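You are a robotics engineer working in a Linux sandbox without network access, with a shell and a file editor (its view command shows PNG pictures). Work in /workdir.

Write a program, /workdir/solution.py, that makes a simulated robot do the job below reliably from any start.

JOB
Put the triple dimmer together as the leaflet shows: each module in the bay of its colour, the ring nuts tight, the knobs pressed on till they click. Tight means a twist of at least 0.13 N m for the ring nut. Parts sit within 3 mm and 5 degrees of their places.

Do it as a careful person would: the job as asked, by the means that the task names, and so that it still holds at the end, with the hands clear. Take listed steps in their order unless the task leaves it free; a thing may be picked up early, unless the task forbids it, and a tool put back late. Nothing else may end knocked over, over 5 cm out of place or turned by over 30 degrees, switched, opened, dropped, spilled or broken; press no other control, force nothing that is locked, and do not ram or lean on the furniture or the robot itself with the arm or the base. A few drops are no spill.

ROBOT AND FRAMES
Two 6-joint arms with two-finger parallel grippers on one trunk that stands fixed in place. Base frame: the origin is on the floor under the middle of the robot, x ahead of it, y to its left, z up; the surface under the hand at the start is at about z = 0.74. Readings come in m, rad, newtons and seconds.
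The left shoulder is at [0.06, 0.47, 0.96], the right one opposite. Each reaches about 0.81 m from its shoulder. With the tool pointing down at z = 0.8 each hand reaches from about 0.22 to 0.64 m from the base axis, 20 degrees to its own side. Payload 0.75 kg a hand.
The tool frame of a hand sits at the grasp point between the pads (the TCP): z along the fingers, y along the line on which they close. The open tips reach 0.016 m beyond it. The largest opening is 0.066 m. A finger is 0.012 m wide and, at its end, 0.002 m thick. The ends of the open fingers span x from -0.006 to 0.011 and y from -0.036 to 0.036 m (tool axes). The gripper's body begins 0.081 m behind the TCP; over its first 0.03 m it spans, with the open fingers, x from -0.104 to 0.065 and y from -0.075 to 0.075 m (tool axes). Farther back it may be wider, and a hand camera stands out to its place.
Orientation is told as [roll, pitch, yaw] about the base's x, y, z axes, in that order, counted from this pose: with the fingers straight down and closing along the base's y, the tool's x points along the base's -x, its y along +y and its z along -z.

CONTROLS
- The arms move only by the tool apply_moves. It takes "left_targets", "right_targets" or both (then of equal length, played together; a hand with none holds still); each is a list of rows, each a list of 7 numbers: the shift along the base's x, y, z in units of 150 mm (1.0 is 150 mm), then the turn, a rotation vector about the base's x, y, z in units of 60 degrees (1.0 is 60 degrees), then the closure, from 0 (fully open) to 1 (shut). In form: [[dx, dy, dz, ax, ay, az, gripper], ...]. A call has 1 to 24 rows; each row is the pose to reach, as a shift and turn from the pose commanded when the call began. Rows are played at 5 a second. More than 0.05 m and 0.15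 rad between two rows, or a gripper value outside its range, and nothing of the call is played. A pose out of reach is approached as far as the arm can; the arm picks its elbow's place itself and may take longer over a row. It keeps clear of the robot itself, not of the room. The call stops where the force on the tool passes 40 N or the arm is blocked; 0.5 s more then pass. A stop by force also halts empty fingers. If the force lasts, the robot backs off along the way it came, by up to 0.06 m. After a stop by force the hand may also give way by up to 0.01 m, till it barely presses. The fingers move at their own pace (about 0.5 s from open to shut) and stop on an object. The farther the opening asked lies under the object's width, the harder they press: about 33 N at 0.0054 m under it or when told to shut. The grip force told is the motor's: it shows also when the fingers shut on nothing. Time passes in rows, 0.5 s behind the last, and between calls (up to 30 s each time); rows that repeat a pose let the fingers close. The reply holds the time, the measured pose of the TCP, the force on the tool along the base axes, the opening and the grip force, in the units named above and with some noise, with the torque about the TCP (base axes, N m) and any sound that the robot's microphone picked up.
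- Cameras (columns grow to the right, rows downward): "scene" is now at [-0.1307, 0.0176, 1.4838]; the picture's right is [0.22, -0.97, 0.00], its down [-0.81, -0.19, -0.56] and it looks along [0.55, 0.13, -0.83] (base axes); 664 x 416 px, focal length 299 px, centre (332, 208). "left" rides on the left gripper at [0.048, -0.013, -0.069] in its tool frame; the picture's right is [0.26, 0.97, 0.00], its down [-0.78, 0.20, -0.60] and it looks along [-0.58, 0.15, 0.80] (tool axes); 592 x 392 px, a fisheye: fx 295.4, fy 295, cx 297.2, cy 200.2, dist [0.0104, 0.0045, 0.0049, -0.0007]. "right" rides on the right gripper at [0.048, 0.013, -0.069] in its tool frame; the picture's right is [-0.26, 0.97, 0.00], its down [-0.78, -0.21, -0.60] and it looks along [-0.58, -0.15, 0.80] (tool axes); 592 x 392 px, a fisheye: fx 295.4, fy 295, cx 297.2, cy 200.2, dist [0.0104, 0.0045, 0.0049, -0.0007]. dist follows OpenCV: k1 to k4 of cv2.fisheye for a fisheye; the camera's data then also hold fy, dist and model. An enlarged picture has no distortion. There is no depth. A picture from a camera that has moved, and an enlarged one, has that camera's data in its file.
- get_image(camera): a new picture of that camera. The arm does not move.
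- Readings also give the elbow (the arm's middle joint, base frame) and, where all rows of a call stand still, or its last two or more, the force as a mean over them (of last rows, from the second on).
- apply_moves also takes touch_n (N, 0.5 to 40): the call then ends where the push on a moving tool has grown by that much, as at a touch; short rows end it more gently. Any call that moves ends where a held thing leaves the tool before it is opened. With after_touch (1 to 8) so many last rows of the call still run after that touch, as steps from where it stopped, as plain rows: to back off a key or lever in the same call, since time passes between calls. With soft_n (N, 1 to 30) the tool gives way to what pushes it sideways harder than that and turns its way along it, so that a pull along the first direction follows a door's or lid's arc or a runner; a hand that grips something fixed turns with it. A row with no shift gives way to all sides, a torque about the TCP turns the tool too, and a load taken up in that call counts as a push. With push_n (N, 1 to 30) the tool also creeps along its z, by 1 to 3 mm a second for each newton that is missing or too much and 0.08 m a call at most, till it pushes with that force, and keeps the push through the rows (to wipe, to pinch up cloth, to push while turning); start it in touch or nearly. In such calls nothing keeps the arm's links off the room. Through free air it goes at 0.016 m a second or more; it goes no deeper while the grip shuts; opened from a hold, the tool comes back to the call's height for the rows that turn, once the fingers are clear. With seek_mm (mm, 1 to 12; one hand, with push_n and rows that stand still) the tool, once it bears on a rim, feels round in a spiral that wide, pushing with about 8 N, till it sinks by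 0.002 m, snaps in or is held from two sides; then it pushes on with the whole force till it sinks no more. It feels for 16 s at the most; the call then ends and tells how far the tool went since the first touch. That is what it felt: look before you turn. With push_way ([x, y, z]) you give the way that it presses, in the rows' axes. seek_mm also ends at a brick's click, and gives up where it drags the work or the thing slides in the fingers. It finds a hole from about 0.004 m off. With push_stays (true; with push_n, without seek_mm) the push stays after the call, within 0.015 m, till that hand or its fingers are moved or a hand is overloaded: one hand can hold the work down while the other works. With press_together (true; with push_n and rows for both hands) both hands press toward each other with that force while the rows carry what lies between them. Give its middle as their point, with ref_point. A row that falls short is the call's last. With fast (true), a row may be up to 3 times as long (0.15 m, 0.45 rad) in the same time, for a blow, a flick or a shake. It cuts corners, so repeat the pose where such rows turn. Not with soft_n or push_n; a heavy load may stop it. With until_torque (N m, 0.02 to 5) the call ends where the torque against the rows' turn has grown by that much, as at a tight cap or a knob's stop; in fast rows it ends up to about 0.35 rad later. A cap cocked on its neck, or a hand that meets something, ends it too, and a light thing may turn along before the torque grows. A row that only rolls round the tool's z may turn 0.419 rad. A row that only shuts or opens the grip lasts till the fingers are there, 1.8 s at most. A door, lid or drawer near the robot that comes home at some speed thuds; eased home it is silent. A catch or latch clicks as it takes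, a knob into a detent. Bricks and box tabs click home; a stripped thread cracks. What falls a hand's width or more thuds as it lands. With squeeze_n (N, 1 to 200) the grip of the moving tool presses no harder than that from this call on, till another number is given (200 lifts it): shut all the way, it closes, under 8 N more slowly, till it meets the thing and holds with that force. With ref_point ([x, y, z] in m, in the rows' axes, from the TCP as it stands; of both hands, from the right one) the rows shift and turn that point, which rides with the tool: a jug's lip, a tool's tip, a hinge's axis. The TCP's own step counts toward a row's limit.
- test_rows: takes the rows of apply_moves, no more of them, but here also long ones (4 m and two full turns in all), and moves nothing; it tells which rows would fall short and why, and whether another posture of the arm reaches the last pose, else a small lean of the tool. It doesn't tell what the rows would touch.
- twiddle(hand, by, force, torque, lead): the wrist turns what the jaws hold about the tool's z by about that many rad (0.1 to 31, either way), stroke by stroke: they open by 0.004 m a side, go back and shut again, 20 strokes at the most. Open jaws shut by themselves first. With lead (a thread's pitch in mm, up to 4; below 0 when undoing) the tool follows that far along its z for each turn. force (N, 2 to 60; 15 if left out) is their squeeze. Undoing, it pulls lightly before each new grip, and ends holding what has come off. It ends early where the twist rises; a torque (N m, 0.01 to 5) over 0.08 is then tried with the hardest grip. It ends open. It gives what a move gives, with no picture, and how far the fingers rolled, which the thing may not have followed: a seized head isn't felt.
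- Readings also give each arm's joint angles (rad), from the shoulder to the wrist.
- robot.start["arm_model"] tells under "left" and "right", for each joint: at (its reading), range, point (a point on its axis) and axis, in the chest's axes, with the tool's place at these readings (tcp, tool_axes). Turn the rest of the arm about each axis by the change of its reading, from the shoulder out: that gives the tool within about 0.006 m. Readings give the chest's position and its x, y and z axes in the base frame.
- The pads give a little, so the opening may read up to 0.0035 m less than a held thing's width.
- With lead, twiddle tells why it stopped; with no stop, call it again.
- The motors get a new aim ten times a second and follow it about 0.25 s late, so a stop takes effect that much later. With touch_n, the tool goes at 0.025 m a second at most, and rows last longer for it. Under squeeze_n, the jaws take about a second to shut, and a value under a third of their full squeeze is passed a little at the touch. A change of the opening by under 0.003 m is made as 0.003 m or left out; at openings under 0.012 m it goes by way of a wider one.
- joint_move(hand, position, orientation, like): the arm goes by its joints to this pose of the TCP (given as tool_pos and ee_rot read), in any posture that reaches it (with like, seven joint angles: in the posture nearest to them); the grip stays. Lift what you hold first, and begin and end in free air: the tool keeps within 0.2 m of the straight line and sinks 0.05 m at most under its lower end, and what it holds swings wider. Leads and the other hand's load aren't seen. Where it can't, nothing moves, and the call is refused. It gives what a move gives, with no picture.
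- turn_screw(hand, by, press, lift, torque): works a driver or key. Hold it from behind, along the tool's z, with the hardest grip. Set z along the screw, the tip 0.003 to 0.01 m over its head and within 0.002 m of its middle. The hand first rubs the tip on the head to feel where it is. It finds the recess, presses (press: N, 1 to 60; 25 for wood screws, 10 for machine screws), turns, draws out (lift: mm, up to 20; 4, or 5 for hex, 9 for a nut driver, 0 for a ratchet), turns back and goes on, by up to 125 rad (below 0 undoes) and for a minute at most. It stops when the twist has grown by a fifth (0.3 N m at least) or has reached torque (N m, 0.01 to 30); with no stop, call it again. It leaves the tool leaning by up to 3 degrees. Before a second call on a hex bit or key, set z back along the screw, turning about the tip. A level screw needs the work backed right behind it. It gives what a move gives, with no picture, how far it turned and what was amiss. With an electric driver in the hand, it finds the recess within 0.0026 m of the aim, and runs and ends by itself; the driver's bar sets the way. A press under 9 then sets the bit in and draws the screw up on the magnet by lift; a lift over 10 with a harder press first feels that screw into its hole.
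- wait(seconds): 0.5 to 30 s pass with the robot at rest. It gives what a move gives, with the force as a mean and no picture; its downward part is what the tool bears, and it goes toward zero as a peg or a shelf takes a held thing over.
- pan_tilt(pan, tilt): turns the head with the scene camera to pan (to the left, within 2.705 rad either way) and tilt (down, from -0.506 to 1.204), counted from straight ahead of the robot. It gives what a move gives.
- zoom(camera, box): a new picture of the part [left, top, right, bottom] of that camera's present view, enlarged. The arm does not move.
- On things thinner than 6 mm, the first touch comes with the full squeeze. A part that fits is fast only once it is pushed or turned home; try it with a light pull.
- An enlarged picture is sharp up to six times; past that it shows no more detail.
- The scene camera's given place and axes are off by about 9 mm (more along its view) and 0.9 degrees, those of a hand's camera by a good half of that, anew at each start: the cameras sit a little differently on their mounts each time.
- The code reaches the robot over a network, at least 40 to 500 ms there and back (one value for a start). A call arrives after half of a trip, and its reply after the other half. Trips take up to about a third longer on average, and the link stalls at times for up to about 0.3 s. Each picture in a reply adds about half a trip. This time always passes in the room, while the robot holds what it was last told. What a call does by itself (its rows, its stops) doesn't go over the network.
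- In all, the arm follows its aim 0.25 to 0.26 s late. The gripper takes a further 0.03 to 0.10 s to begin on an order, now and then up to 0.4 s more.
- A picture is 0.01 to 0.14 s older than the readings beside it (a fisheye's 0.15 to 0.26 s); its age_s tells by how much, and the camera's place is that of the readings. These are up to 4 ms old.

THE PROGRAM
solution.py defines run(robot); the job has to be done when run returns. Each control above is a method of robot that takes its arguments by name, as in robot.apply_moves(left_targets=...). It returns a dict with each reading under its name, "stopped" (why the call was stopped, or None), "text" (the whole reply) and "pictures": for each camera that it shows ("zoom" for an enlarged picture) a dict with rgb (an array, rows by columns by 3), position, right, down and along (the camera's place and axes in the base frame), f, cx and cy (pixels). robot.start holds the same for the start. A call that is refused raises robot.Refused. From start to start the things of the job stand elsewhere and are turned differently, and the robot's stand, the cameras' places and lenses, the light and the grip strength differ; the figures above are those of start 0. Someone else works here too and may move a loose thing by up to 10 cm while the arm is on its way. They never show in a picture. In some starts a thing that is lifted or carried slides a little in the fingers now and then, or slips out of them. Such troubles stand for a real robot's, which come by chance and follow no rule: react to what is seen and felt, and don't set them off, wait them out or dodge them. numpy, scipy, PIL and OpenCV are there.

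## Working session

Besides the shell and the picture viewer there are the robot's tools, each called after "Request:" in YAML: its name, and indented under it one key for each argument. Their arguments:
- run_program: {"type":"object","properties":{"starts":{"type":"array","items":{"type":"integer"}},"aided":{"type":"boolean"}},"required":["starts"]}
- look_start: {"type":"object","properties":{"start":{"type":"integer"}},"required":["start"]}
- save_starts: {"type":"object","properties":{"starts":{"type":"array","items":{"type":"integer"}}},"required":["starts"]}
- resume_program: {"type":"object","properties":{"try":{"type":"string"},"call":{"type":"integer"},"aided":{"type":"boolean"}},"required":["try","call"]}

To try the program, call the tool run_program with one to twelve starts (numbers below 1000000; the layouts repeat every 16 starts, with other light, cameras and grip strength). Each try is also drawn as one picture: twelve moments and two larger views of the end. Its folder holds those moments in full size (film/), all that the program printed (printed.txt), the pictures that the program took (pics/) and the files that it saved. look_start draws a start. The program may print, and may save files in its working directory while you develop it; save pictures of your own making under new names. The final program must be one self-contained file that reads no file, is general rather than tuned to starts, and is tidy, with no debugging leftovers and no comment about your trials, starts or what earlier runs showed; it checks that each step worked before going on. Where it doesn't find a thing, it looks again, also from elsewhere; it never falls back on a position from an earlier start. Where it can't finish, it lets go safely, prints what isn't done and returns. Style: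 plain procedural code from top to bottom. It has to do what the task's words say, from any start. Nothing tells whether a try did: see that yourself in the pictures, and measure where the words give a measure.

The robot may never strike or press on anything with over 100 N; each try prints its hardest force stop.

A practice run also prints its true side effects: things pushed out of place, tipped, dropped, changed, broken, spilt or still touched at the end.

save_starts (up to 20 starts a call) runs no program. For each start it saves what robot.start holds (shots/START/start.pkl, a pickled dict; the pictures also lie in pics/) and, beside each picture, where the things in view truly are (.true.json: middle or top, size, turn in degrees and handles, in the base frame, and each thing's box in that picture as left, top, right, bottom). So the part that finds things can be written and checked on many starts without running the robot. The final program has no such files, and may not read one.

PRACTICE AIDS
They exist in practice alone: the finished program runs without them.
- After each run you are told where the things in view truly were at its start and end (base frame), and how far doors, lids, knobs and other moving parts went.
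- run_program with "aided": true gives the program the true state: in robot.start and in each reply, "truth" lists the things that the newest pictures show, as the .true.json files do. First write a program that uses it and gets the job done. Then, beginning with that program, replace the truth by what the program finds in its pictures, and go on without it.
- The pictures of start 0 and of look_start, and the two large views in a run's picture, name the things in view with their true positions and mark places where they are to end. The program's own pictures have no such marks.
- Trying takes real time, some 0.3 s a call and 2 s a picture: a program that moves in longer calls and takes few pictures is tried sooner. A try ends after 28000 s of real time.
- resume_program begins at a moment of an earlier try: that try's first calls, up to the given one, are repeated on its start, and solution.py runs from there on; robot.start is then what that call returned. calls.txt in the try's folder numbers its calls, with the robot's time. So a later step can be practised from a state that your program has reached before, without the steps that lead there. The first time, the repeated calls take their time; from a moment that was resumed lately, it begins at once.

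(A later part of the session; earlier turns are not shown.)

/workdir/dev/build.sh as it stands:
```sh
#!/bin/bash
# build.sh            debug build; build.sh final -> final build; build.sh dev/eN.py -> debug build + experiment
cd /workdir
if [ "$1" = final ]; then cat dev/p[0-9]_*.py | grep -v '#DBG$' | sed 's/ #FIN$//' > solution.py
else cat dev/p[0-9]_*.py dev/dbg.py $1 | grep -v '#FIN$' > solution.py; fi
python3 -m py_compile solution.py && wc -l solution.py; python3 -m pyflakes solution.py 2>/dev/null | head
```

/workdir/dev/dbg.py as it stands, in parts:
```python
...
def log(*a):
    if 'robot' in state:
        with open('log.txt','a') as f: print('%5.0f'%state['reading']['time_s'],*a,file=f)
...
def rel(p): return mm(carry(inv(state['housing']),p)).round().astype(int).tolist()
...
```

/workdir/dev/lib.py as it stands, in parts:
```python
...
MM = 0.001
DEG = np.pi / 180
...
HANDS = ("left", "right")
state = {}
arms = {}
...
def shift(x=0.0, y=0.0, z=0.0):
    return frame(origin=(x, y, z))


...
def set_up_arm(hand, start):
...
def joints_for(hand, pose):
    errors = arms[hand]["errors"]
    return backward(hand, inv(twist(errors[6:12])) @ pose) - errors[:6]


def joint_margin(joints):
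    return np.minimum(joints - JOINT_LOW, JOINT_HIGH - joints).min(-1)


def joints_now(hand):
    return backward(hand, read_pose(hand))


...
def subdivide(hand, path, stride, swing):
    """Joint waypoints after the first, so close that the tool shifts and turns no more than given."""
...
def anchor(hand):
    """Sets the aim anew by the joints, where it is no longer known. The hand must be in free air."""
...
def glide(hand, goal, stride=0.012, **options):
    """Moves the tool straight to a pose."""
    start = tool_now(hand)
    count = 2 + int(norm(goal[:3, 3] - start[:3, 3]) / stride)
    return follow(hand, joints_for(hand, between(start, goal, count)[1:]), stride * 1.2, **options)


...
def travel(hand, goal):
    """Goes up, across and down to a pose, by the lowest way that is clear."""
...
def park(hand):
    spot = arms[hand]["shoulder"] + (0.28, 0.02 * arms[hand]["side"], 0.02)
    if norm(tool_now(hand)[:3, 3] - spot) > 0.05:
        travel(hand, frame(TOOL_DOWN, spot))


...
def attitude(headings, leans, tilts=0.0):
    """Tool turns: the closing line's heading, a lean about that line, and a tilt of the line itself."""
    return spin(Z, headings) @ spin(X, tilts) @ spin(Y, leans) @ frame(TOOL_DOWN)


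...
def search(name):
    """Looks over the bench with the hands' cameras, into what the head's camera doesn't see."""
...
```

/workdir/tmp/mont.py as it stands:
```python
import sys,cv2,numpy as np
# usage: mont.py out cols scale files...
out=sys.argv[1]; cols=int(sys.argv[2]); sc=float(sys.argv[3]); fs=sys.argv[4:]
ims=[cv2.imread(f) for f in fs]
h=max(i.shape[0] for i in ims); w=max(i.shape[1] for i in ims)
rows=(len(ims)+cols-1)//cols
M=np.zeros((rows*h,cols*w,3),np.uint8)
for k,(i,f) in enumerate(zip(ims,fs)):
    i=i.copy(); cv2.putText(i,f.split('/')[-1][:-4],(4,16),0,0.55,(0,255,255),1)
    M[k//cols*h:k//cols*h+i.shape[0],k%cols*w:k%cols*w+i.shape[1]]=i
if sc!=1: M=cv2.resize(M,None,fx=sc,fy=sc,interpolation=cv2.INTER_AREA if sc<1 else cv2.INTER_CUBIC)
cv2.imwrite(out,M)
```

```bash
cd /workdir; head -c 9000 runs/026_start39/log.txt | cut -c1-200
```

```text
    9 bays {'green': np.int64(-50), 'red': np.int64(0), 'blue': np.int64(50)}
    9    #0 leaflet q 0.82 
    9 heap [-68.9057 421.9909] [ 91.2492 535.6886]
    9    #1 housing q 0.97 [ 0.2  0.  -0.1] [ 0. -0.  0.]
    9    #2 face plate 0.20 q 0.94 
    9    #3 shield -1.03 q 0.95 
    9 parts #4 face plate [66, -226, 8] 0; shield [-34, -226, 8] 0; red [-9, 121, 12] 0; green [-116, 159, 10] 0; blue [76, 59, 12] 0; knob [82, -20, 17] 0; knob [130, 120, 13] 1; knob [77, 226, 13] 1
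   86 calibrated left 10 [2.2 1.9 1.1 1.9 1.3 1.9 1.5 1.8 2.2 3.3]
  156 calibrated right 10 [2.6 0.8 1.6 2.9 1.4 3.2 2.  1.2 1.9 1.9]
  156 TRUTH dimmer housing [0, 0, 15] -90.0/0
  156 CK calls 60 cpu 29
  182 inspect #28 blue left 2 q 0.49 merit 35 rival -8 at [74.7 59.1 12.1] moved [-1.3 -0.   0.4] tilt 0.3
  182 PLAN blue left final w10 lean 15>15 cost 1.5 to [0, 50, 3] tilt 0
  190    #30 again blue q 0.79 [ 0.2 -0.1 -0.7] [ 0.3  0.1 -0.2]
  192     down 22 [ 0.3 -0.2 -0.3] 
  193     down 8 [-1.1  0.9 -4.7] 
  194     down 0 [ 1.3 -1.7  2.3] 
  196   grip 8.3 17.6
  198    #31 again blue q 0.85 [ 1.  -0.1  1.6] [0.  0.3 0.1]
  204    #32 again blue q 0.80 [-0.2 -0.4  0.1] [-0.  -0.2 -0.1]
  204    #33 housing q 0.92 [-0.2  0.1  0.1] [ 0.  0. -0.]
  206     down 36 [ 0.3 -0.6  1.3] 
  207     down 30 [-0.3  0.2  0.7] 
  208     down 20 [-0.2 -0.4  0.3] 
  210     down 11 [-0.6  1.4 -2.7] 
  211     down 4 [ 1.  -1.1  0.2] 
  212     down -1 [ 0.  -0.1  1.2] 
  215    #34 again blue q 0.80 [ 0.3 -0.1 -0. ] [0.1 0.1 0.3]
  215   sits blue [-0.3  0.1 -0. ] 0.1 0.3
  215 TRUTH blue [0, 50, 30] 90.0/0; dimmer housing [0, -1, 15] -90.0/0
  215 CK calls 91 cpu 32
  225 inspect #35 red left 2 q 0.71 merit 103 rival 34 at [ -8.9 121.   13. ] moved [-0.3 -0.2  1.2] tilt 0.1
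  225 PLAN red left final w10 lean 15>15 cost 1.4 to [0, 0, 3] tilt 0
  232    #37 again red q 0.72 [-0.1  0.2 -0.7] [ 0.5  0.2 -0.3]
  234     down 22 [ 0.6 -0.3 -0.4] 
  235     down 8 [0.7 0.2 0.7] 
  236     down 0 [ 0.1  0.  -0.1] 
  239   grip 8.3 19.6
  240    #38 again red q 0.70 [ 0.1  0.9 -0.1] [0.5 0.6 0.1]
  246    #39 again red q 0.65 [0.4 0.  0.1] [-0.  -0.2 -0. ]
  246    #40 housing q 0.96 [ 0.1 -0.1 -0.1] [-0.   0.1  0. ]
  247     down 36 [ 0.7 -0.9  2.1] 
  248     down 30 [-0.9  0.3 -0.9] 
  250     down 20 [ 0.9  1.6 -0.1] 
  251     down 11 [ 0.1  1.1 -1.6] 
  252     down 4 [-0.4  0.   0.1] 
  253     down -1 [ 0.1 -0.1  0.6] 
  256    #41 again red q 0.65 [-0.7  0.7  1.1] [ 0.5  0.3 -0.2]
  256   sits red [ 0.7 -0.7  1.1] 0.6 -0.2
  256 TRUTH blue [0, 50, 30] 90.0/0; red [1, 0, 30] -90.0/0; dimmer housing [0, 0, 15] -90.0/0
  256 CK calls 118 cpu 34
  270 inspect #42 green left 2 q 0.48 merit 26 rival 17 at [-117.1  159.4   13. ] moved [-0.8 -0.1  2.5] tilt 0.8
  281 inspect #44 green left 3 q 0.56 merit 78 rival 20 at [-117.2  159.2   13.3] moved [-0.9 -0.3  2.8] tilt 0.8
  281 PLAN green right final w10 lean 20>20 cost 1.6 to [0, -50, 3] tilt 0
  298    #47 again green q 0.67 [-0.5 -0.4 -1.3] [-0.1 -0.2  0. ]
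  300     down 22 [ 1.   1.1 -0. ] 
  302     down 8 [-0.1 -2.5 -4.1] 
  303     down 0 [1.7 1.1 3.4] 
  305   grip 8.3 18.0
  307    #48 again green q 0.75 [0.3 0.1 0. ] [-0.   0.1 -0.1]
  312    #49 again green q 0.77 [ 0.  -0.6 -0.1] [-0.1  0.1  0. ]
  312    #50 housing q 0.87 [ 0.1  0.3 -0.3] [0. 0. 0.]
  314     down 36 [-1.2 -0.3 -1.7] 
  315     down 30 [ 0.5 -0.   0.3] 
  316     down 20 [-0.3 -0.2  0.5] 
  318     down 11 [ 0.4 -0.2  0.8] 
  319     down 4 [-0.9 -0.2  0.4] 
  320     down -1 [-0.1  0.   1.4] 
  323    #51 again green q 0.51 [ 0.5 -0.7  0.6] [-0.6 -0.4 -0.3]
  323   sits green [-0.5  0.7  0.6] 0.7 -0.3
  323 TRUTH blue [0, 50, 30] 90.0/0; red [0, 0, 30] -90.0/0; green [0, -50, 30] 90.0/0; dimmer housing [0, 0, 15] -90.0/0
  323 CK calls 151 cpu 41
  336 inspect #52 shield right 2 q 0.87 merit 175 rival -99 at [ -34.2 -225.     9.4] moved [-0.6  0.9  1.6] tilt 0.2
  336 PLAN shield right final w58 lean 5>5 cost 1.1 to [0, 0, 29] tilt 0
  347    #54 again shield q 0.85 [-0.3 -0.3 -0.1] [0.2 0.2 0.1]
  349     down 22 [0.2 0.1 0.5] 
  351     down 8 [ 0.  -0.3 -0.1] 
  352     down 0 [0.1 0.1 0.2] 
  354   grip 57.2 17.8
  356    #55 again shield q 0.85 [0.3 0.8 0.6] [-0.2 -0.1 -0.1]
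  361    #56 again shield q 0.83 [-0.1 -0.3 -0.3] [-0.1 -0.1  0. ]
  362     down 37 [0.  0.3 0.1] 
  364     down 31 [0.5 0.4 0.6] 
  365     down 22 [0.5 0.  0.3] 
  366     down 14 [ 0.2 -0.1 -0.7] 
  367     down 8 [ 0.3  0.3 -0.3] 
  368     down 2 [0.3 0.2 0.8] 
  371    #57 again shield q 0.85 [ 0.3  0.6 -0.1] [-0.1 -0.  -0.3]
  371   sits shield [ 0.4  0.6 -0.1] 0.1 -0.3
  371 TRUTH blue [0, 50, 30] 90.0/0; red [0, 0, 30] -90.0/0; green [0, -50, 30] 90.0/0; insulating shield [0, 0, 31] -90.0/0; dimmer housing [-1, -1, 15] -90.0/0
  371 CK calls 179 cpu 43
  384 inspect #58 face plate right 2 q 0.86 merit 192 rival -99 at [  65.5 -224.3    9.8] moved [-1.1  1.6  1.3] tilt 0.9
  384 PLAN face plate right final w58 lean 5>5 cost 1.1 to [0, 0, 32] tilt 0
  391    #60 again face plate q 0.78 [-0.3 -0.6  0.1] [0.  0.1 0.1]
  393     down 22 [-0.3  0.3 -0.3] 
  395     down 8 [-0.  0.  1.] 
  396     down 0 [0.2 0.2 0.6] 
  398   grip 58.0 23.3
  400    #61 again face plate q 0.84 [ 0.1  0.8 -0.3] [ 0.1 -0.2 -0.1]
  402 STOP apply_moves stopped in row 5 (right hand): the held thing left the tool; the commanded pose is now the measured one
  402   go_to missed right [193.2 -65.1 -23.6] [-0.1  0.  -0.2] ['stopped in row 5 (right hand): the held thing left the tool; the commanded pose is now the measured one']
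  409   LOST face plate 0.0
  412 SETBACK
  418    #62 housing q 0.87 [ 0.9  0.5 -0.2] [-0.   0.1 -0.1]
  418    #63 face plate 0.20 q 0.94 
  418 parts #64 face plate [68, -228, 8] 0; knob [82, -20, 18] 0; knob [130, 120, 13] 1; knob [77, 226, 14] 4; nut [-64, 282, 5] 0; nut [-103, 246, 4] 1; nut [57, 105, 4] 0
  418 TRUTH blue [0, 50, 30] 90.0/0; red [0, 0, 30] -90.0/0; green [0, -50, 30] 90.0/0; insulating shield [0, 0, 31] -90.0/0
  418 CK calls 210 cpu 49
  437 inspect #68 face plate right 2 q 0.78 merit 167 rival -99 at [  66.  -227.     9.8] moved [-1.6  1.4  2.3] tilt 0.5
  437 PLAN face plate right final w58 lean 5>5 cost 1.1 to [0, 0, 32] tilt 0
  448    #70 again face plate q 0.78 [-0.3 -0.2 -0.1] [-0.1  0.2 -0. ]
  450     down 22 [-0.2 -0.2 -0.6] 
  452     down 8 [0.6 0.4 1. ] 
  453     down 0 [ 0.5  0.2 -0.2] 
  455   grip 58.0 22.9
  456    #71 again face plate q 0.83 [ 0.4  0.6 -0.1] [ 0.2 -0.2 -0. ]
  462    #72 again face plate q 0.83 [-0.  -0.5 -0.2] [ 0.1  0.2 -0.1]
  463     down 37 [2.3 1.5 0.2] 
  464     down 31 [-1.4 -2.8 -3.4] 
  466 STOP apply_moves stopped in row 3 (right hand): the held thing left the tool; the commanded pose is now the measured one
  466     down 22 [0.5 1.5 5.6] stopped in row 3 (right hand): the held thing left the tool; the commanded pose is now the measured one
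  473   LOST face plate 0.0
  476 SETBACK
  483    #73 housing q 0.83 [0.9 0.1 0.3] [-0.  -0.1 -0.1]
  483    #74 face plate 0.10 q 0.34 
  483    #75 face plate -0.26 q 0.00 
  483    #76 face plate 0.10 q 0.34 
  483    #77 shield -0.64 q 0.55 
  483    #78 face plate -0.29 q 0.83 
  483 parts #79 face plate [281, 233, 13] 0; knob [83, -20, 17] 0; knob [129, 120, 13] 2; knob [77, 226, 13] 4; nut [-63, 283, 4] 1; nut [-104, 246, 5] 0; nut [57, 105, 4] 0
  483 TRUTH blue [0, 50, 30] 90.0/0; red [0, 0, 30] -90.0/0; green [-1, -50, 30] 90.0/0; insulating shield [0, 0, 31] -90.0/0; face plate [-1, 0, 34] -90.0/0
  483 CK calls 250 cpu 77
  526 inspect #83 face plate left 2 q 0.39 merit 0 rival -99 at [276.6 231.4  28. ] moved [-4.8 -1.9 14.8] tilt 2.8
  526 SETBACK
  532    #85 housing q 0.83 [0.8 0.1 0.3] [-0.  -0.1 -0.1]
  532    #86 face plate 0.11 q 0.35 
  532    #87 shield -0.35 q 0.00 
  532    #88 face plate 0.16 q 0.20 
  532    #89 shield -0.65 q 0.55 
  532    #90 face plate -0.24 q 0.00 
  532    #91 face plate 0.11 q 0.34 
  532 parts #92 knob [82, -20, 17] 0; knob [130, 120, 13] 1; knob [77, 226, 14] 4; nut [-64, 283, 5] 0; nut [-103, 246, 4] 1; nut [57, 105, 4] 0
  532 TRUTH blue [0, 50, 30] 90.0/0; red [0, 0, 30] -90.0/0; green [-1, -50, 30] 90.0/0; insulating shield [0, 0, 31] -90.0/0; face plate [-1, 0, 34] -90.0/0
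  532 CK calls 270 cpu 110
  532    #96 housing q 0.83 [0.9 0.1 0.3] [-0.  -0.1 -0.1]
  532    #97 face plate 0.10 q 0.32 
  532    #98 face plate -0.23 q 0.00 
  532    #99 face plate 0.12 q 0.35 
  532    #100 shield -0.65 q 0.56 
  532    #101 shield -0.43 q 0.83 
  532    #102 face plate -0.27 q 0.79 
  532 parts #103 face plate [247, 280, 11] 6; knob [82, -20, 18] 0; knob [129, 120, 13] 1; knob [77, 226, 13] 4; nut [-64, 283, 5] 0; nut [-103, 246, 4] 0; nut [57, 105, 4] 0
  532 TRUTH blue [0, 50, 30] 90.0/0; red [0, 0, 30] -90.0/0; green [-1, -50, 30] 90.0/0; insulating shield [0, 0, 31] -90.0/0; face plate [-1, 0, 34] -90.0/0
  532 CK calls 283 cpu 
```

View /workdir/runs/026_start46/film.png

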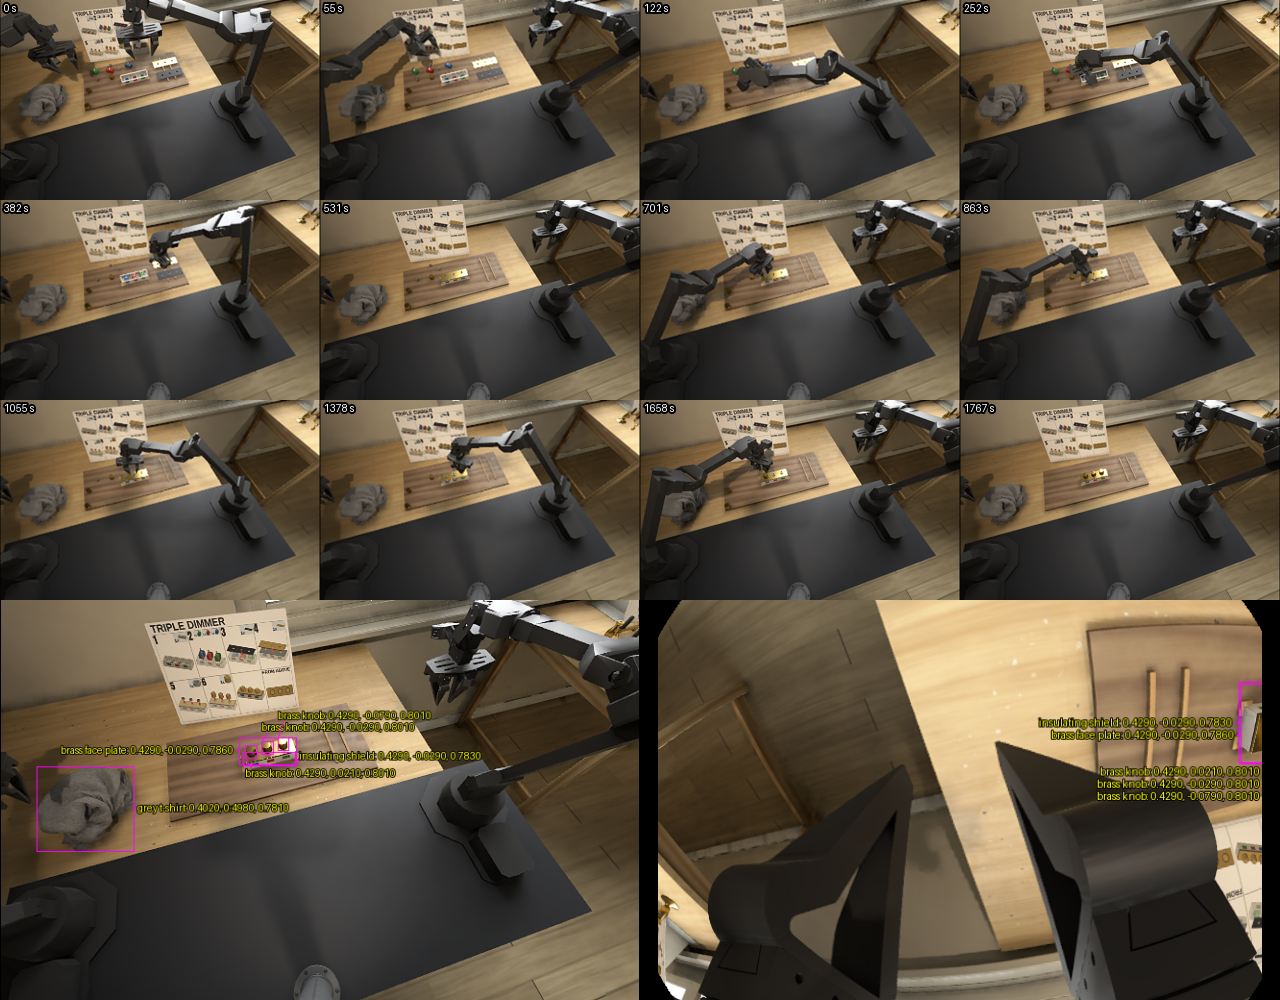

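```bash
cd /workdir; grep -v "down \|#[0-9]* again\|CK\|housing q" runs/026_start46/log.txt | sed -n '/PLAN nut/,$p' | grep -v "  grip" | cut -c1-210 | head -90; grep -h "grip" runs/026_start36/log.txt | tail -2; grep -h "grip" runs/026_start46/log.txt | tail -2
```

```text
  506 PLAN nut left final w19 lean 20>20 cost 1.2 to [0, 50, 40] tilt 0
  531 parts #65 knob [-124, 297, 14] 5; knob [-18, 286, 13] 5; knob [44, 141, 12] 0; nut [55, 231, 5] 0; nut [156, 136, 4] 1; nut [106, 86, 5] 0
  531 TRUTH blue [1, 50, 30] -90.0/0; red [0, 0, 30] 90.0/0; green [0, -50, 30] -90.0/0; insulating shield [0, 0, 31] 90.0/0; face plate [1, 0, 34] -90.0/0
  552 inspect #69 nut left 2 q 0.60 merit 31 rival -99 at [107.5  85.8   4.1] moved [ 1.1 -0.1 -0.8] tilt 0.4
  552 PLAN nut left final w19 lean 20>20 cost 1.3 to [0, 50, 40] tilt 0
  588   held up [-1.4 -1.2  4.6]
  594   held up [-1.3 -1.2  4.6]
  600   held up [-1.2 -1.2  4.6]
  626   stroke 2.96 tips 10.2 9.8 axis [7.5 0.9] [ 6.5 -0.5] tq -0.10 Fz 0.2 w 18.3 
  629   sits nut [ 1.6 -0.6  1.2] 0.2 -0.0
  640   strokes left 170.0 lean 5.0
  653   stroke 2.96 tips 3.3 4.8 axis [ 3.2 -0.2] [ 2.4 -1.1] tq -0.04 Fz -0.1 w 18.9 
  673   stroke 2.96 tips 1.5 1.0 axis [ 2.1 -1. ] [ 1.1 -0.8] tq 0.00 Fz 3.3 w 18.3 
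  692   stroke 2.96 tips 4.2 3.7 axis [ 2.5 -0.8] [ 1.5 -0.8] tq -0.01 Fz 1.4 w 18.3 
  709   stroke 1.02 tips 1.2 0.8 axis [ 3.5 -0.3] [ 3.3 -1.3] tq 0.02 Fz -1.0 w 18.9 stopped in row 10 (left hand): the torque grew by the amount
  711   stroke 0.19 tips 0.8 0.8 axis [ 3.3 -1.3] [ 2.8 -0.3] tq -0.07 Fz 1.8 w 18.9 
  730   stroke 2.96 tips 5.1 1.7 axis [ 3.4 -0.8] [ 2.3 -0.5] tq -0.04 Fz -0.8 w 18.9 
  749   stroke 2.96 tips 2.7 1.2 axis [ 3.6 -0.5] [ 2.7 -0.3] tq -0.02 Fz 2.0 w 18.3 
  768   stroke 2.97 tips 5.7 4.8 axis [3.  0.8] [ 2.2 -0.4] tq -0.06 Fz 3.3 w 18.3 
  788   stroke 2.96 tips 2.2 1.5 axis [ 2.4 -0.5] [ 1.1 -0.6] tq -0.03 Fz 1.9 w 18.6 
  807   stroke 2.96 tips 2.3 1.3 axis [ 3.5 -2. ] [ 2.4 -0.6] tq -0.03 Fz 1.1 w 18.6 
  826   stroke 2.96 tips 3.8 3.2 axis [2.8 1.2] [2.3 0.2] tq -0.03 Fz 2.8 w 18.3 
  847   stroke 2.96 tips 1.9 0.9 axis [ 3.6 -1.7] [ 3.  -1.1] tq -0.05 Fz 2.3 w 18.6 
  866   stroke 2.96 tips 2.3 1.8 axis [ 2.5 -1.1] [ 1.9 -0.6] tq -0.04 Fz 1.0 w 18.9 
  883   stroke 0.91 tips 1.2 0.7 axis [ 1.7 -1. ] [ 1.8 -0.6] tq 0.12 Fz 5.8 w 18.3 stopped in row 8 (left hand): the torque grew by the amount 
  885   stroke 0.17 tips 0.7 0.7 axis [ 1.8 -0.6] [ 1.6 -0.6] tq -0.13 Fz 1.8 w 18.3 
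  896   stroke 0.14 tips 0.9 1.6 axis [ 2.3 -1. ] [ 1.4 -1.1] tq 0.12 Fz 0.2 w 18.6 stopped in row 3 (left hand): the torque grew by the amount 
  902 TRUTH blue [0, 50, 31] -89.0/0; red [0, 1, 30] 90.0/0; green [1, -49, 30] -90.0/0; insulating shield [0, 1, 31] 91.0/0; face plate [0, 1, 34] -89.0/0; nut [0, 50, 40] 178.0/0; dimmer housing [0, 0, 15] -9
  912 inspect #78 nut left 2 q 0.44 merit 7 rival -25 at [155.5 137.9   4.4] moved [-1.   1.9  0.4] tilt 4.8
  912 PLAN nut left final w19 lean 20>20 cost 1.3 to [0, 0, 40] tilt 0
  945   held up [ 2.1 -0.7  5.5]
  955   stroke 1.66 tips 8.9 9.0 axis [9.  0.6] [ 8.1 -1.2] tq -0.03 Fz 3.9 w 18.3 
  958   sits nut [ 0.3 -1.2  1.5] 0.3 -0.0
  976   strokes right 175.0 lean 0.0
  990   stroke 3.05 tips 6.6 7.2 axis [5.2 1.5] [6.9 0.4] tq -0.02 Fz 0.5 w 18.6 
 1009   stroke 3.06 tips 6.0 5.7 axis [ 5.1 -0.1] [ 6.6 -0. ] tq 0.03 Fz -4.5 w 18.9 
 1030   stroke 3.05 tips 1.0 0.5 axis [ 1.1 -0.1] [ 1.5 -0.8] tq -0.02 Fz -3.3 w 18.6 
 1049   stroke 3.06 tips 4.1 4.0 axis [2.7 0.4] [ 3.9 -0.2] tq -0.07 Fz -5.0 w 18.3 
 1069   stroke 3.06 tips 1.6 1.2 axis [2.3 0.2] [ 3.5 -0.9] tq 0.01 Fz -3.1 w 18.0 
 1088   stroke 3.06 tips 2.2 1.3 axis [ 1.5 -0.4] [ 1.6 -1. ] tq 0.01 Fz -2.3 w 18.3 
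 1108   stroke 3.05 tips 3.7 2.2 axis [ 2.3 -0.4] [ 3.2 -0.7] tq 0.00 Fz -0.5 w 18.6 
 1128   stroke 3.05 tips 3.2 2.0 axis [1.5 0.1] [ 1.5 -1. ] tq -0.05 Fz -3.0 w 18.9 
 1147   stroke 3.06 tips 3.8 3.2 axis [4.  0.1] [ 3.5 -1.1] tq -0.03 Fz -1.9 w 18.9 
 1170   stroke 3.05 tips 0.9 0.3 axis [0.9 0.3] [ 3.  -1.1] tq -0.02 Fz 1.9 w 18.3 
 1190   stroke 3.04 tips 1.9 1.5 axis [ 1.  -0.1] [ 1.8 -0.6] tq -0.07 Fz -3.1 w 18.3 
 1210   stroke 3.04 tips 2.1 1.8 axis [ 2.9 -0.4] [ 3.8 -0.4] tq -0.07 Fz -4.7 w 18.6 
 1225   stroke 0.23 tips 2.4 2.1 axis [2.4 0.6] [2.6 0.6] tq 0.21 Fz -0.7 w 18.9 stopped in row 3 (right hand): the torque grew by the amount
 1226   stroke 0.16 tips 2.1 2.1 axis [2.6 0.6] [2.7 0.7] tq -0.16 Fz -3.3 w 18.6 
 1237   stroke 0.09 tips 4.2 1.9 axis [ 1.8 -0.2] [2.5 0.8] tq 0.13 Fz 2.1 w 18.3 stopped in row 3 (right hand): the torque grew by the amount
 1241 TRUTH blue [0, 50, 31] -89.0/0; red [0, 0, 31] 91.0/0; green [0, -50, 30] -90.0/0; insulating shield [0, 0, 31] 91.0/0; face plate [0, 0, 34] -89.0/0; nut [0, 0, 40] 135.0/0; dimmer housing [0, 0, 15] -90
 1266 inspect #85 nut left 2 q 0.46 merit 10 rival -23 at [ 60.4 229.    5. ] moved [ 5.4 -1.8  0.1] tilt 8.4
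 1266 PLAN nut left final w19 lean 25>25 cost 1.5 to [0, -50, 40] tilt 0
 1303   stroke 0.87 tips 6.9 6.7 axis [8.3 0.4] [ 8.4 -1.2] tq -0.01 Fz 4.1 w 18.0 
 1306   sits nut [-0.8  0.4  1.6] 0.5 -0.0
 1325   strokes right 175.0 lean 0.0
 1339   stroke 3.05 tips 3.9 2.6 axis [ 4.1 -1. ] [ 5.4 -0.8] tq -0.10 Fz -1.8 w 18.3 
 1359   stroke 3.06 tips 4.8 4.0 axis [1.9 0.2] [ 2.6 -0.5] tq -0.01 Fz -2.4 w 18.6 
 1378   stroke 3.06 tips 3.7 3.0 axis [ 3.2 -1.1] [ 3.9 -0.3] tq -0.04 Fz 1.4 w 18.9 
 1398   stroke 3.05 tips 2.5 1.9 axis [ 3.1 -0.6] [ 4.  -0.5] tq -0.01 Fz -3.9 w 18.9 
 1417   stroke 3.05 tips 3.9 3.1 axis [2.7 0.2] [3.2 0.1] tq -0.01 Fz -3.2 w 18.6 
 1437   stroke 3.06 tips 5.3 4.5 axis [2.9 0.3] [3.2 0.3] tq 0.00 Fz -2.7 w 18.3 
 1457   stroke 3.05 tips 2.7 1.9 axis [ 2.5 -1.5] [ 2.9 -0.6] tq -0.03 Fz 0.5 w 18.3 
 1476   stroke 3.06 tips 5.5 4.7 axis [ 4.4 -0.4] [ 5.3 -0.2] tq 0.00 Fz -0.9 w 18.3 
 1496   stroke 3.06 tips 2.9 2.2 axis [ 2.3 -0.6] [ 2.5 -0.4] tq -0.01 Fz -2.8 w 18.6 
 1518   stroke 3.04 tips 1.4 0.9 axis [ 3.5 -1.5] [ 4.1 -1.1] tq -0.20 Fz -1.5 w 18.6 
 1537   stroke 3.05 tips 5.8 3.4 axis [3.3 1. ] [3.3 0.9] tq -0.05 Fz -2.4 w 18.9 
 1557   stroke 3.05 tips 5.0 4.3 axis [2.9 0.4] [ 3.1 -0.5] tq -0.04 Fz -2.0 w 18.6 
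 1572   stroke 0.62 tips 4.7 4.1 axis [ 2.5 -0.3] [ 3.4 -0. ] tq 0.10 Fz 0.9 w 18.3 stopped in row 6 (right hand): the torque grew by the amount
 1574   stroke 0.15 tips 4.1 4.1 axis [ 3.4 -0. ] [3.4 0.3] tq -0.31 Fz 6.3 w 18.3 
 1585   stroke 0.11 tips 3.8 2.6 axis [ 2.5 -1.2] [ 1.9 -0.8] tq 0.19 Fz 0.2 w 18.3 stopped in row 3 (right hand): the torque grew by the amount
 1590 TRUTH blue [-1, 50, 31] -89.0/0; red [0, 0, 31] 90.0/0; green [0, -50, 31] -90.0/0; insulating shield [-1, 1, 31] 91.0/0; face plate [0, 1, 34] -89.0/0; nut [0, -50, 40] 17.0/0; nut [0, 0, 40] 134.0/0; di
 1616 inspect #92 knob left 2 q 0.58 merit 30 rival -14 at [ 48.2 139.3  11.9] moved [ 3.7 -1.7 -0.5] tilt 0.3
 1616 PLAN knob left final w30 lean 5>5 cost 0.9 to [0, 50, 36] tilt 0
 1651   press 4 [0.9, -1.0, 2.4] 63.7 []
 1652   press 8 [4.8, -6.0, 11.6] 60.1 []
 1654 SAID heard: snap
 1654   press 12 [3.7, -4.4, 17.0] 59.1 ['heard: snap']
 1657   sits knob [-0.2 -0.2  0.7] 0.2 0.0
 1657 TRUTH blue [-1, 51, 31] -89.0/0; red [0, 1, 31] 90.0/0; green [0, -49, 31] -90.0/0; insulating shield [-1, 2, 31] 91.0/0; face plate [-1, 2, 34] -89.0/0; nut [0, -49, 40] 17.0/0; nut [0, 1, 40] 134.0/0; k
 1668 inspect #99 knob left 2 q 0.81 merit 67 rival -15 at [-10.4 286.5  11.8] moved [ 7.1  0.  -1.5] tilt 0.3
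 1668 PLAN knob left final w30 lean 15>15 cost 1.1 to [0, 0, 36] tilt 0
 1699   press 4 [4.8, -7.4, 4.5] 60.7 []
 1700   press 8 [3.3, -3.4, 15.7] 60.4 []
 1702 SAID heard: snap
 1702   press 12 [3.4, -3.3, 19.3] 59.1 ['heard: snap']
 1705   sits knob [-0.   0.7  0.5] 0.2 -0.0
 1705 TRUTH blue [-1, 51, 31] -89.0/0; red [0, 1, 31] 90.0/0; green [0, -49, 31] -90.0/0; insulating shield [-1, 2, 31] 91.0/0; face plate [-1, 2, 34] -89.0/0; nut [0, -49, 40] 17.0/0; nut [0, 1, 40] 134.0/0; k
 1716 inspect #106 knob left 2 q 0.78 merit 63 rival -17 at [-116.   299.3   11.6] moved [ 7.9  2.1 -1.9] tilt 0.3
 1716 PLAN knob left final w30 lean 25>25 cost 1.4 to [0, -50, 36] tilt 0
 1751   press 4 [2.0, -3.3, 1.4] 57.6 []
 1634   grip 28.1 28.4
 1692   grip 28.4 28.0
 1684   grip 27.9 32.7
 1733   grip 28.2 32.8
```

```bash
cd /workdir; for s in 46 36; do echo == $s; grep "STOP\|SETBACK\|LOST\|held up\|missed\|PLAN\|END\|press\|SAID\|strokes" runs/026_start$s/log.txt | cut -c1-150; done
```

```text
== 46
  194 PLAN blue right final w10 lean 25>25 cost 1.8 to [0, 50, 3] tilt 0
  274 PLAN red left final w10 lean 15>15 cost 1.4 to [0, 0, 3] tilt 0
  320 PLAN green left final w10 lean 25>25 cost 1.8 to [0, -50, 3] tilt 0
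  382 PLAN shield right final w58 lean 5>5 cost 1.1 to [0, 0, 29] tilt 0
  419   held up [ 1.7  0.8 12.3]
  439 PLAN face plate right final w58 lean 5>5 cost 1.1 to [0, 0, 32] tilt 0
  474   held up [2.3 1.3 9.7]
  506 PLAN nut left final w19 lean 20>20 cost 1.2 to [0, 50, 40] tilt 0
  523 SETBACK
  552 PLAN nut left final w19 lean 20>20 cost 1.3 to [0, 50, 40] tilt 0
  588   held up [-1.4 -1.2  4.6]
  594   held up [-1.3 -1.2  4.6]
  600   held up [-1.2 -1.2  4.6]
  640   strokes left 170.0 lean 5.0
  912 PLAN nut left final w19 lean 20>20 cost 1.3 to [0, 0, 40] tilt 0
  945   held up [ 2.1 -0.7  5.5]
  976   strokes right 175.0 lean 0.0
 1266 PLAN nut left final w19 lean 25>25 cost 1.5 to [0, -50, 40] tilt 0
 1325   strokes right 175.0 lean 0.0
 1616 PLAN knob left final w30 lean 5>5 cost 0.9 to [0, 50, 36] tilt 0
 1651   press 4 [0.9, -1.0, 2.4] 63.7 []
 1652   press 8 [4.8, -6.0, 11.6] 60.1 []
 1654 SAID heard: snap
 1654   press 12 [3.7, -4.4, 17.0] 59.1 ['heard: snap']
 1668 PLAN knob left final w30 lean 15>15 cost 1.1 to [0, 0, 36] tilt 0
 1699   press 4 [4.8, -7.4, 4.5] 60.7 []
 1700   press 8 [3.3, -3.4, 15.7] 60.4 []
 1702 SAID heard: snap
 1702   press 12 [3.4, -3.3, 19.3] 59.1 ['heard: snap']
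 1716 PLAN knob left final w30 lean 25>25 cost 1.4 to [0, -50, 36] tilt 0
 1751   press 4 [2.0, -3.3, 1.4] 57.6 []
 1753   press 8 [3.8, -4.0, 14.1] 56.6 []
 1754 SAID heard: snap
 1754   press 12 [1.9, -1.8, 16.5] 55.7 ['heard: snap']
 1767 END calls 828 cpu 81
== 36
  209 PLAN red left final w10 lean 15>15 cost 1.3 to [0, 0, 3] tilt 0
  256 PLAN blue left final w10 lean 5>5 cost 1.1 to [0, 50, 3] tilt 0
  304 PLAN green left final w10 lean 25>25 cost 1.8 to [0, -50, 3] tilt 0
  332   held up [ 2.7 -1.7 26.7]
  339   held up [ 2.1 -2.5 26.5]
  345   held up [ 1.9 -2.7 26.6]
  367   held up [ 0.9 -1.   5.9]
  374   held up [ 1.  -1.5  6.4]
  402 PLAN shield right final w58 lean 5>5 cost 1.1 to [0, 0, 29] tilt 0
  453 PLAN face plate right final w58 lean 5>5 cost 1.1 to [0, 0, 32] tilt 0
  519 PLAN nut left final w19 lean 5>5 cost 0.9 to [0, 50, 40] tilt 0
  584   strokes left 175.0 lean 5.0
  855 PLAN nut left final w19 lean 15>15 cost 1.1 to [0, 0, 40] tilt 0
  914   strokes right 175.0 lean 0.0
 1198 PLAN nut left final w19 lean 4>35 cost 1.4 to [0, -50, 40] tilt 0
 1241   held up [ 0.9 -2.2 18.2]
 1251   held up [ 1.3 -1.6  5.3]
 1286   strokes right 175.0 lean 0.0
 1566 PLAN knob left final w30 lean 15>15 cost 1.1 to [0, 50, 36] tilt 0
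 1598   press 4 [1.8, -3.0, 1.7] 65.3 []
 1600   press 8 [1.0, -0.8, 10.3] 61.5 []
 1601 SAID heard: snap
 1601   press 12 [-1.1, 0.2, 15.5] 60.4 ['heard: snap']
 1616 PLAN knob left final w30 lean 15>15 cost 1.0 to [0, 0, 36] tilt 0
 1653   press 4 [3.1, -4.0, 3.8] 64.3 []
 1655   press 8 [5.0, -6.5, 11.7] 59.5 []
 1656 SAID heard: snap
 1656   press 12 [-3.0, 2.2, 16.7] 58.4 ['heard: snap']
 1671 PLAN knob left final w30 lean 25>25 cost 1.4 to [0, -50, 36] tilt 0
 1707   press 4 [2.8, -4.8, 3.0] 64.1 []
 1709   press 8 [5.0, -7.0, 13.0] 60.5 []
 1710 SAID heard: snap
 1710   press 12 [3.3, -5.2, 18.1] 59.5 ['heard: snap']
 1723 END calls 776 cpu 73
```

```bash
cd /workdir; sed -n '100,106p' runs/026_start39/calls.txt | cut -c1-400; sed -n '/ 506 PLAN/,/ 531 parts/p' runs/026_start46/log.txt | cut -c1-160; python3 tmp/mont.py tmp/m.png 4 0.6 runs/026_start39/n/{073,077,078,101}.jpg runs/026_start46/n/{060,061,062,063}.jpg; python3 - <<'E'
import re,glob,numpy as np
D={}
for f in glob.glob('/workdir/runs/026*/log.txt'):
    for l in open(f):
        m=re.search(r'down (\S+) \[(.*)\]',l)
        if m: D.setdefault(float(m[1]),[]).append([float(x) for x in m[2].split()])
for k in sorted(D): a=np.array(D[k]); print(k,len(a),a.mean(0).round(1),a.std(0).round(1))
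E
```

```text
100 235.2 s apply_moves
101 236.4 s apply_moves
102 237.7 s apply_moves
103 238.8 s wait
104 240.2 s apply_moves
105 240.2 s zoom
106 245.5 s apply_moves
  506 PLAN nut left final w19 lean 20>20 cost 1.2 to [0, 50, 40] tilt 0
  517    #63 again nut q 0.48 [-0.6 -0.1  0.5] [-0.1 -0.  -0. ]
  519     down 22 [-0.9  3.1 -2.1] 
  520     down 8 [ 2.8 -2.4  4.5] 
  523 SETBACK
  531    #64 housing q 0.90 [0.5 0.4 0.3] [ 0.  -0.1 -0.1]
  531 parts #65 knob [-124, 297, 14] 5; knob [-18, 286, 13] 5; knob [44, 141, 12] 0; nut [55, 231, 5] 0; nut [156, 136, 4] 1; nut [106, 86, 5] 0
-2.0 11 [ 0.  -0.9  4. ] [1.  0.7 0.9]
-1.0 11 [ 0.4 -0.3  2.5] [0.5 0.5 2. ]
0.0 109 [-0.  -0.1 -0.2] [0.9 0.9 1.4]
2.0 6 [0.9 0.3 2.9] [0.8 0.6 3.1]
4.0 16 [ 0.1 -0.2  0.6] [0.8 0.6 1.3]
8.0 40 [ 0.2 -0.1  0.2] [0.9 0.9 2. ]
9.0 6 [ 0.5 -0.3  0.5] [0.4 0.8 0.5]
11.0 17 [ 0.1 -0.1  0.3] [0.6 1.1 2.2]
14.0 5 [0.3 0.1 0.4] [0.8 0.8 0.8]
16.0 6 [-0.   0.8 -0.6] [0.4 0.8 0.9]
20.0 19 [ 0.6 -0.1  1.1] [1.  1.4 2.4]
22.0 41 [-0.   0.  -0.1] [0.6 0.9 1.4]
24.0 6 [ 0.2 -0.3  0. ] [0.6 0.9 1.4]
28.0 7 [ 0.7  0.5 -0.7] [1.  1.5 2.6]
30.0 10 [-0.3  0.6 -0.7] [0.8 0.7 1.3]
31.0 6 [-0.4 -0.6 -0.4] [0.6 1.1 1.6]
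32.0 6 [-0.1  0.6 -0.4] [0.8 1.1 2. ]
36.0 10 [ 0.2 -0.1 -0.2] [0.8 0.8 1.5]
37.0 6 [ 0.5  0.1 -0.7] [1.  0.7 0.7]
```

View /workdir/tmp/m.png

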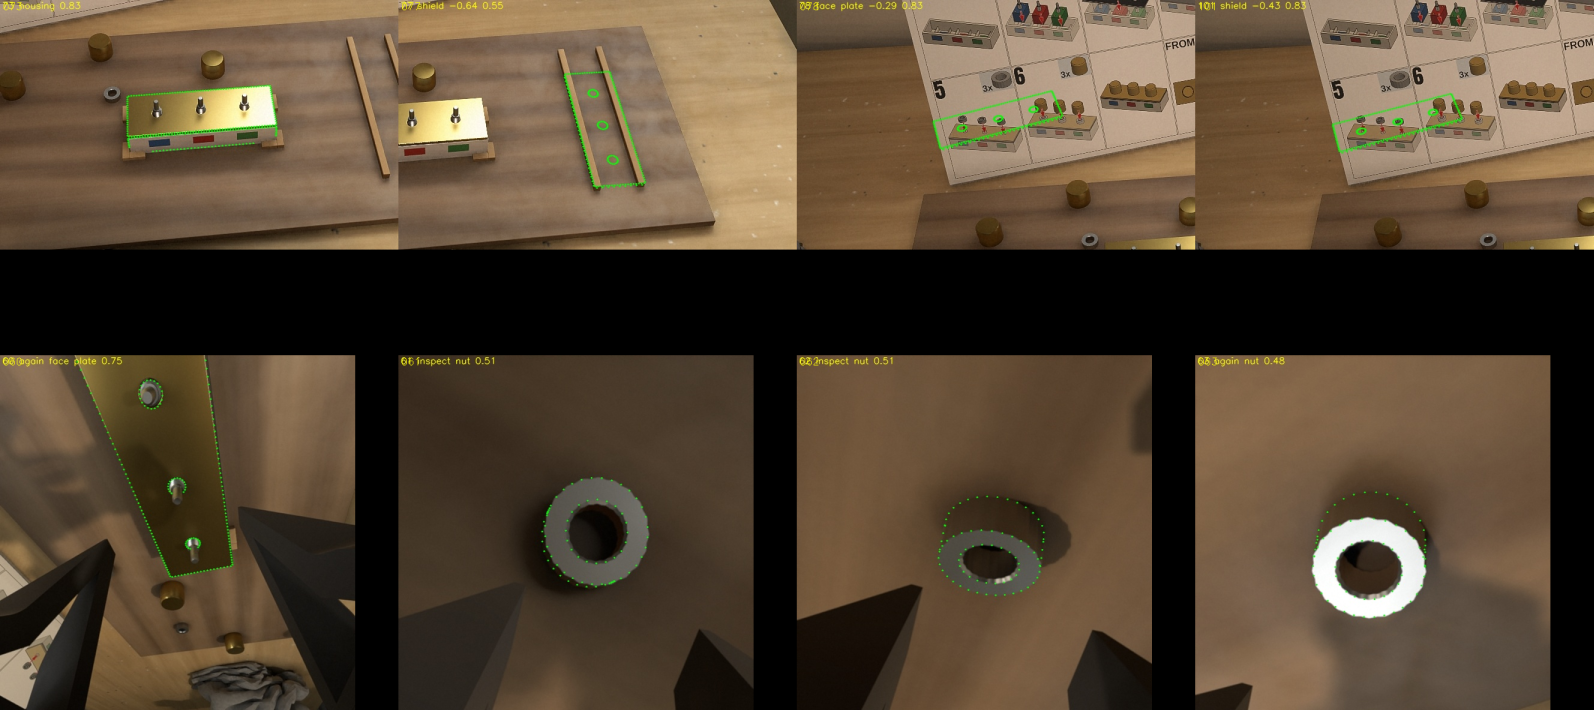

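```bash
cd /workdir
cat > dev/e10.py <<'E'
REC=[]
_send=send
def send(hand,aims,**o):
    a0=arms[hand]['aim'].copy(); q0=joints_now(hand); r=_send(hand,aims,**o)
    REC.append(dict(hand=hand,a0=a0,q0=q0,aims=subdivide(hand,np.vstack([a0,aims]),.047,.143),q=joints_now(hand),tag=TAG[0],t=r['time_s'],stopped=r['stopped'],raw=r[hand+'_joint angles'])); return r
TAG=[None]
def run(robot):
    state.update(robot=robot, start=robot.start, reading=robot.start, scene_fix=np.eye(4),parts=[], clutter=[], failures=[], sounds=[])
    for h in HANDS: set_up_arm(h,robot.start)
    rng=np.random.default_rng(int(abs(robot.start['left_tool_pos'][0])*1e4))
    for h in HANDS:
        park('left'); park('right'); s=arms[h]['side']
        for k in range(5):
            while True:
                g=shift(rng.uniform(.3,.55),s*rng.uniform(-.05,.3),.88)@attitude(rng.uniform(-np.pi,np.pi),rng.uniform(0,30)*DEG)
                if min(joint_margin(joints_for(h,shift(z=z)@g)) for z in(0,.06))>.05: break
            TAG[0]=None; travel(h,shift(z=.06)@g); anchor(h); REC.append(dict(anchor=h,q=joints_now(h),aim=arms[h]['aim'].copy()))
            for var in 'BC':
                TAG[0]=None; glide(h,shift(z=.07)@g,free=False)
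                for z in(45,22,8,0):
                    t=shift(z=z*MM)@g; TAG[0]=(var,z,t); glide(h,t,stride=.006 if var=='B' else .0025,free=False)
    pickle.dump((REC,{h:arms[h] for h in HANDS}),open('rec.pkl','wb'))
E
dev/build.sh dev/e10.py
```

```text
1702 solution.py
```

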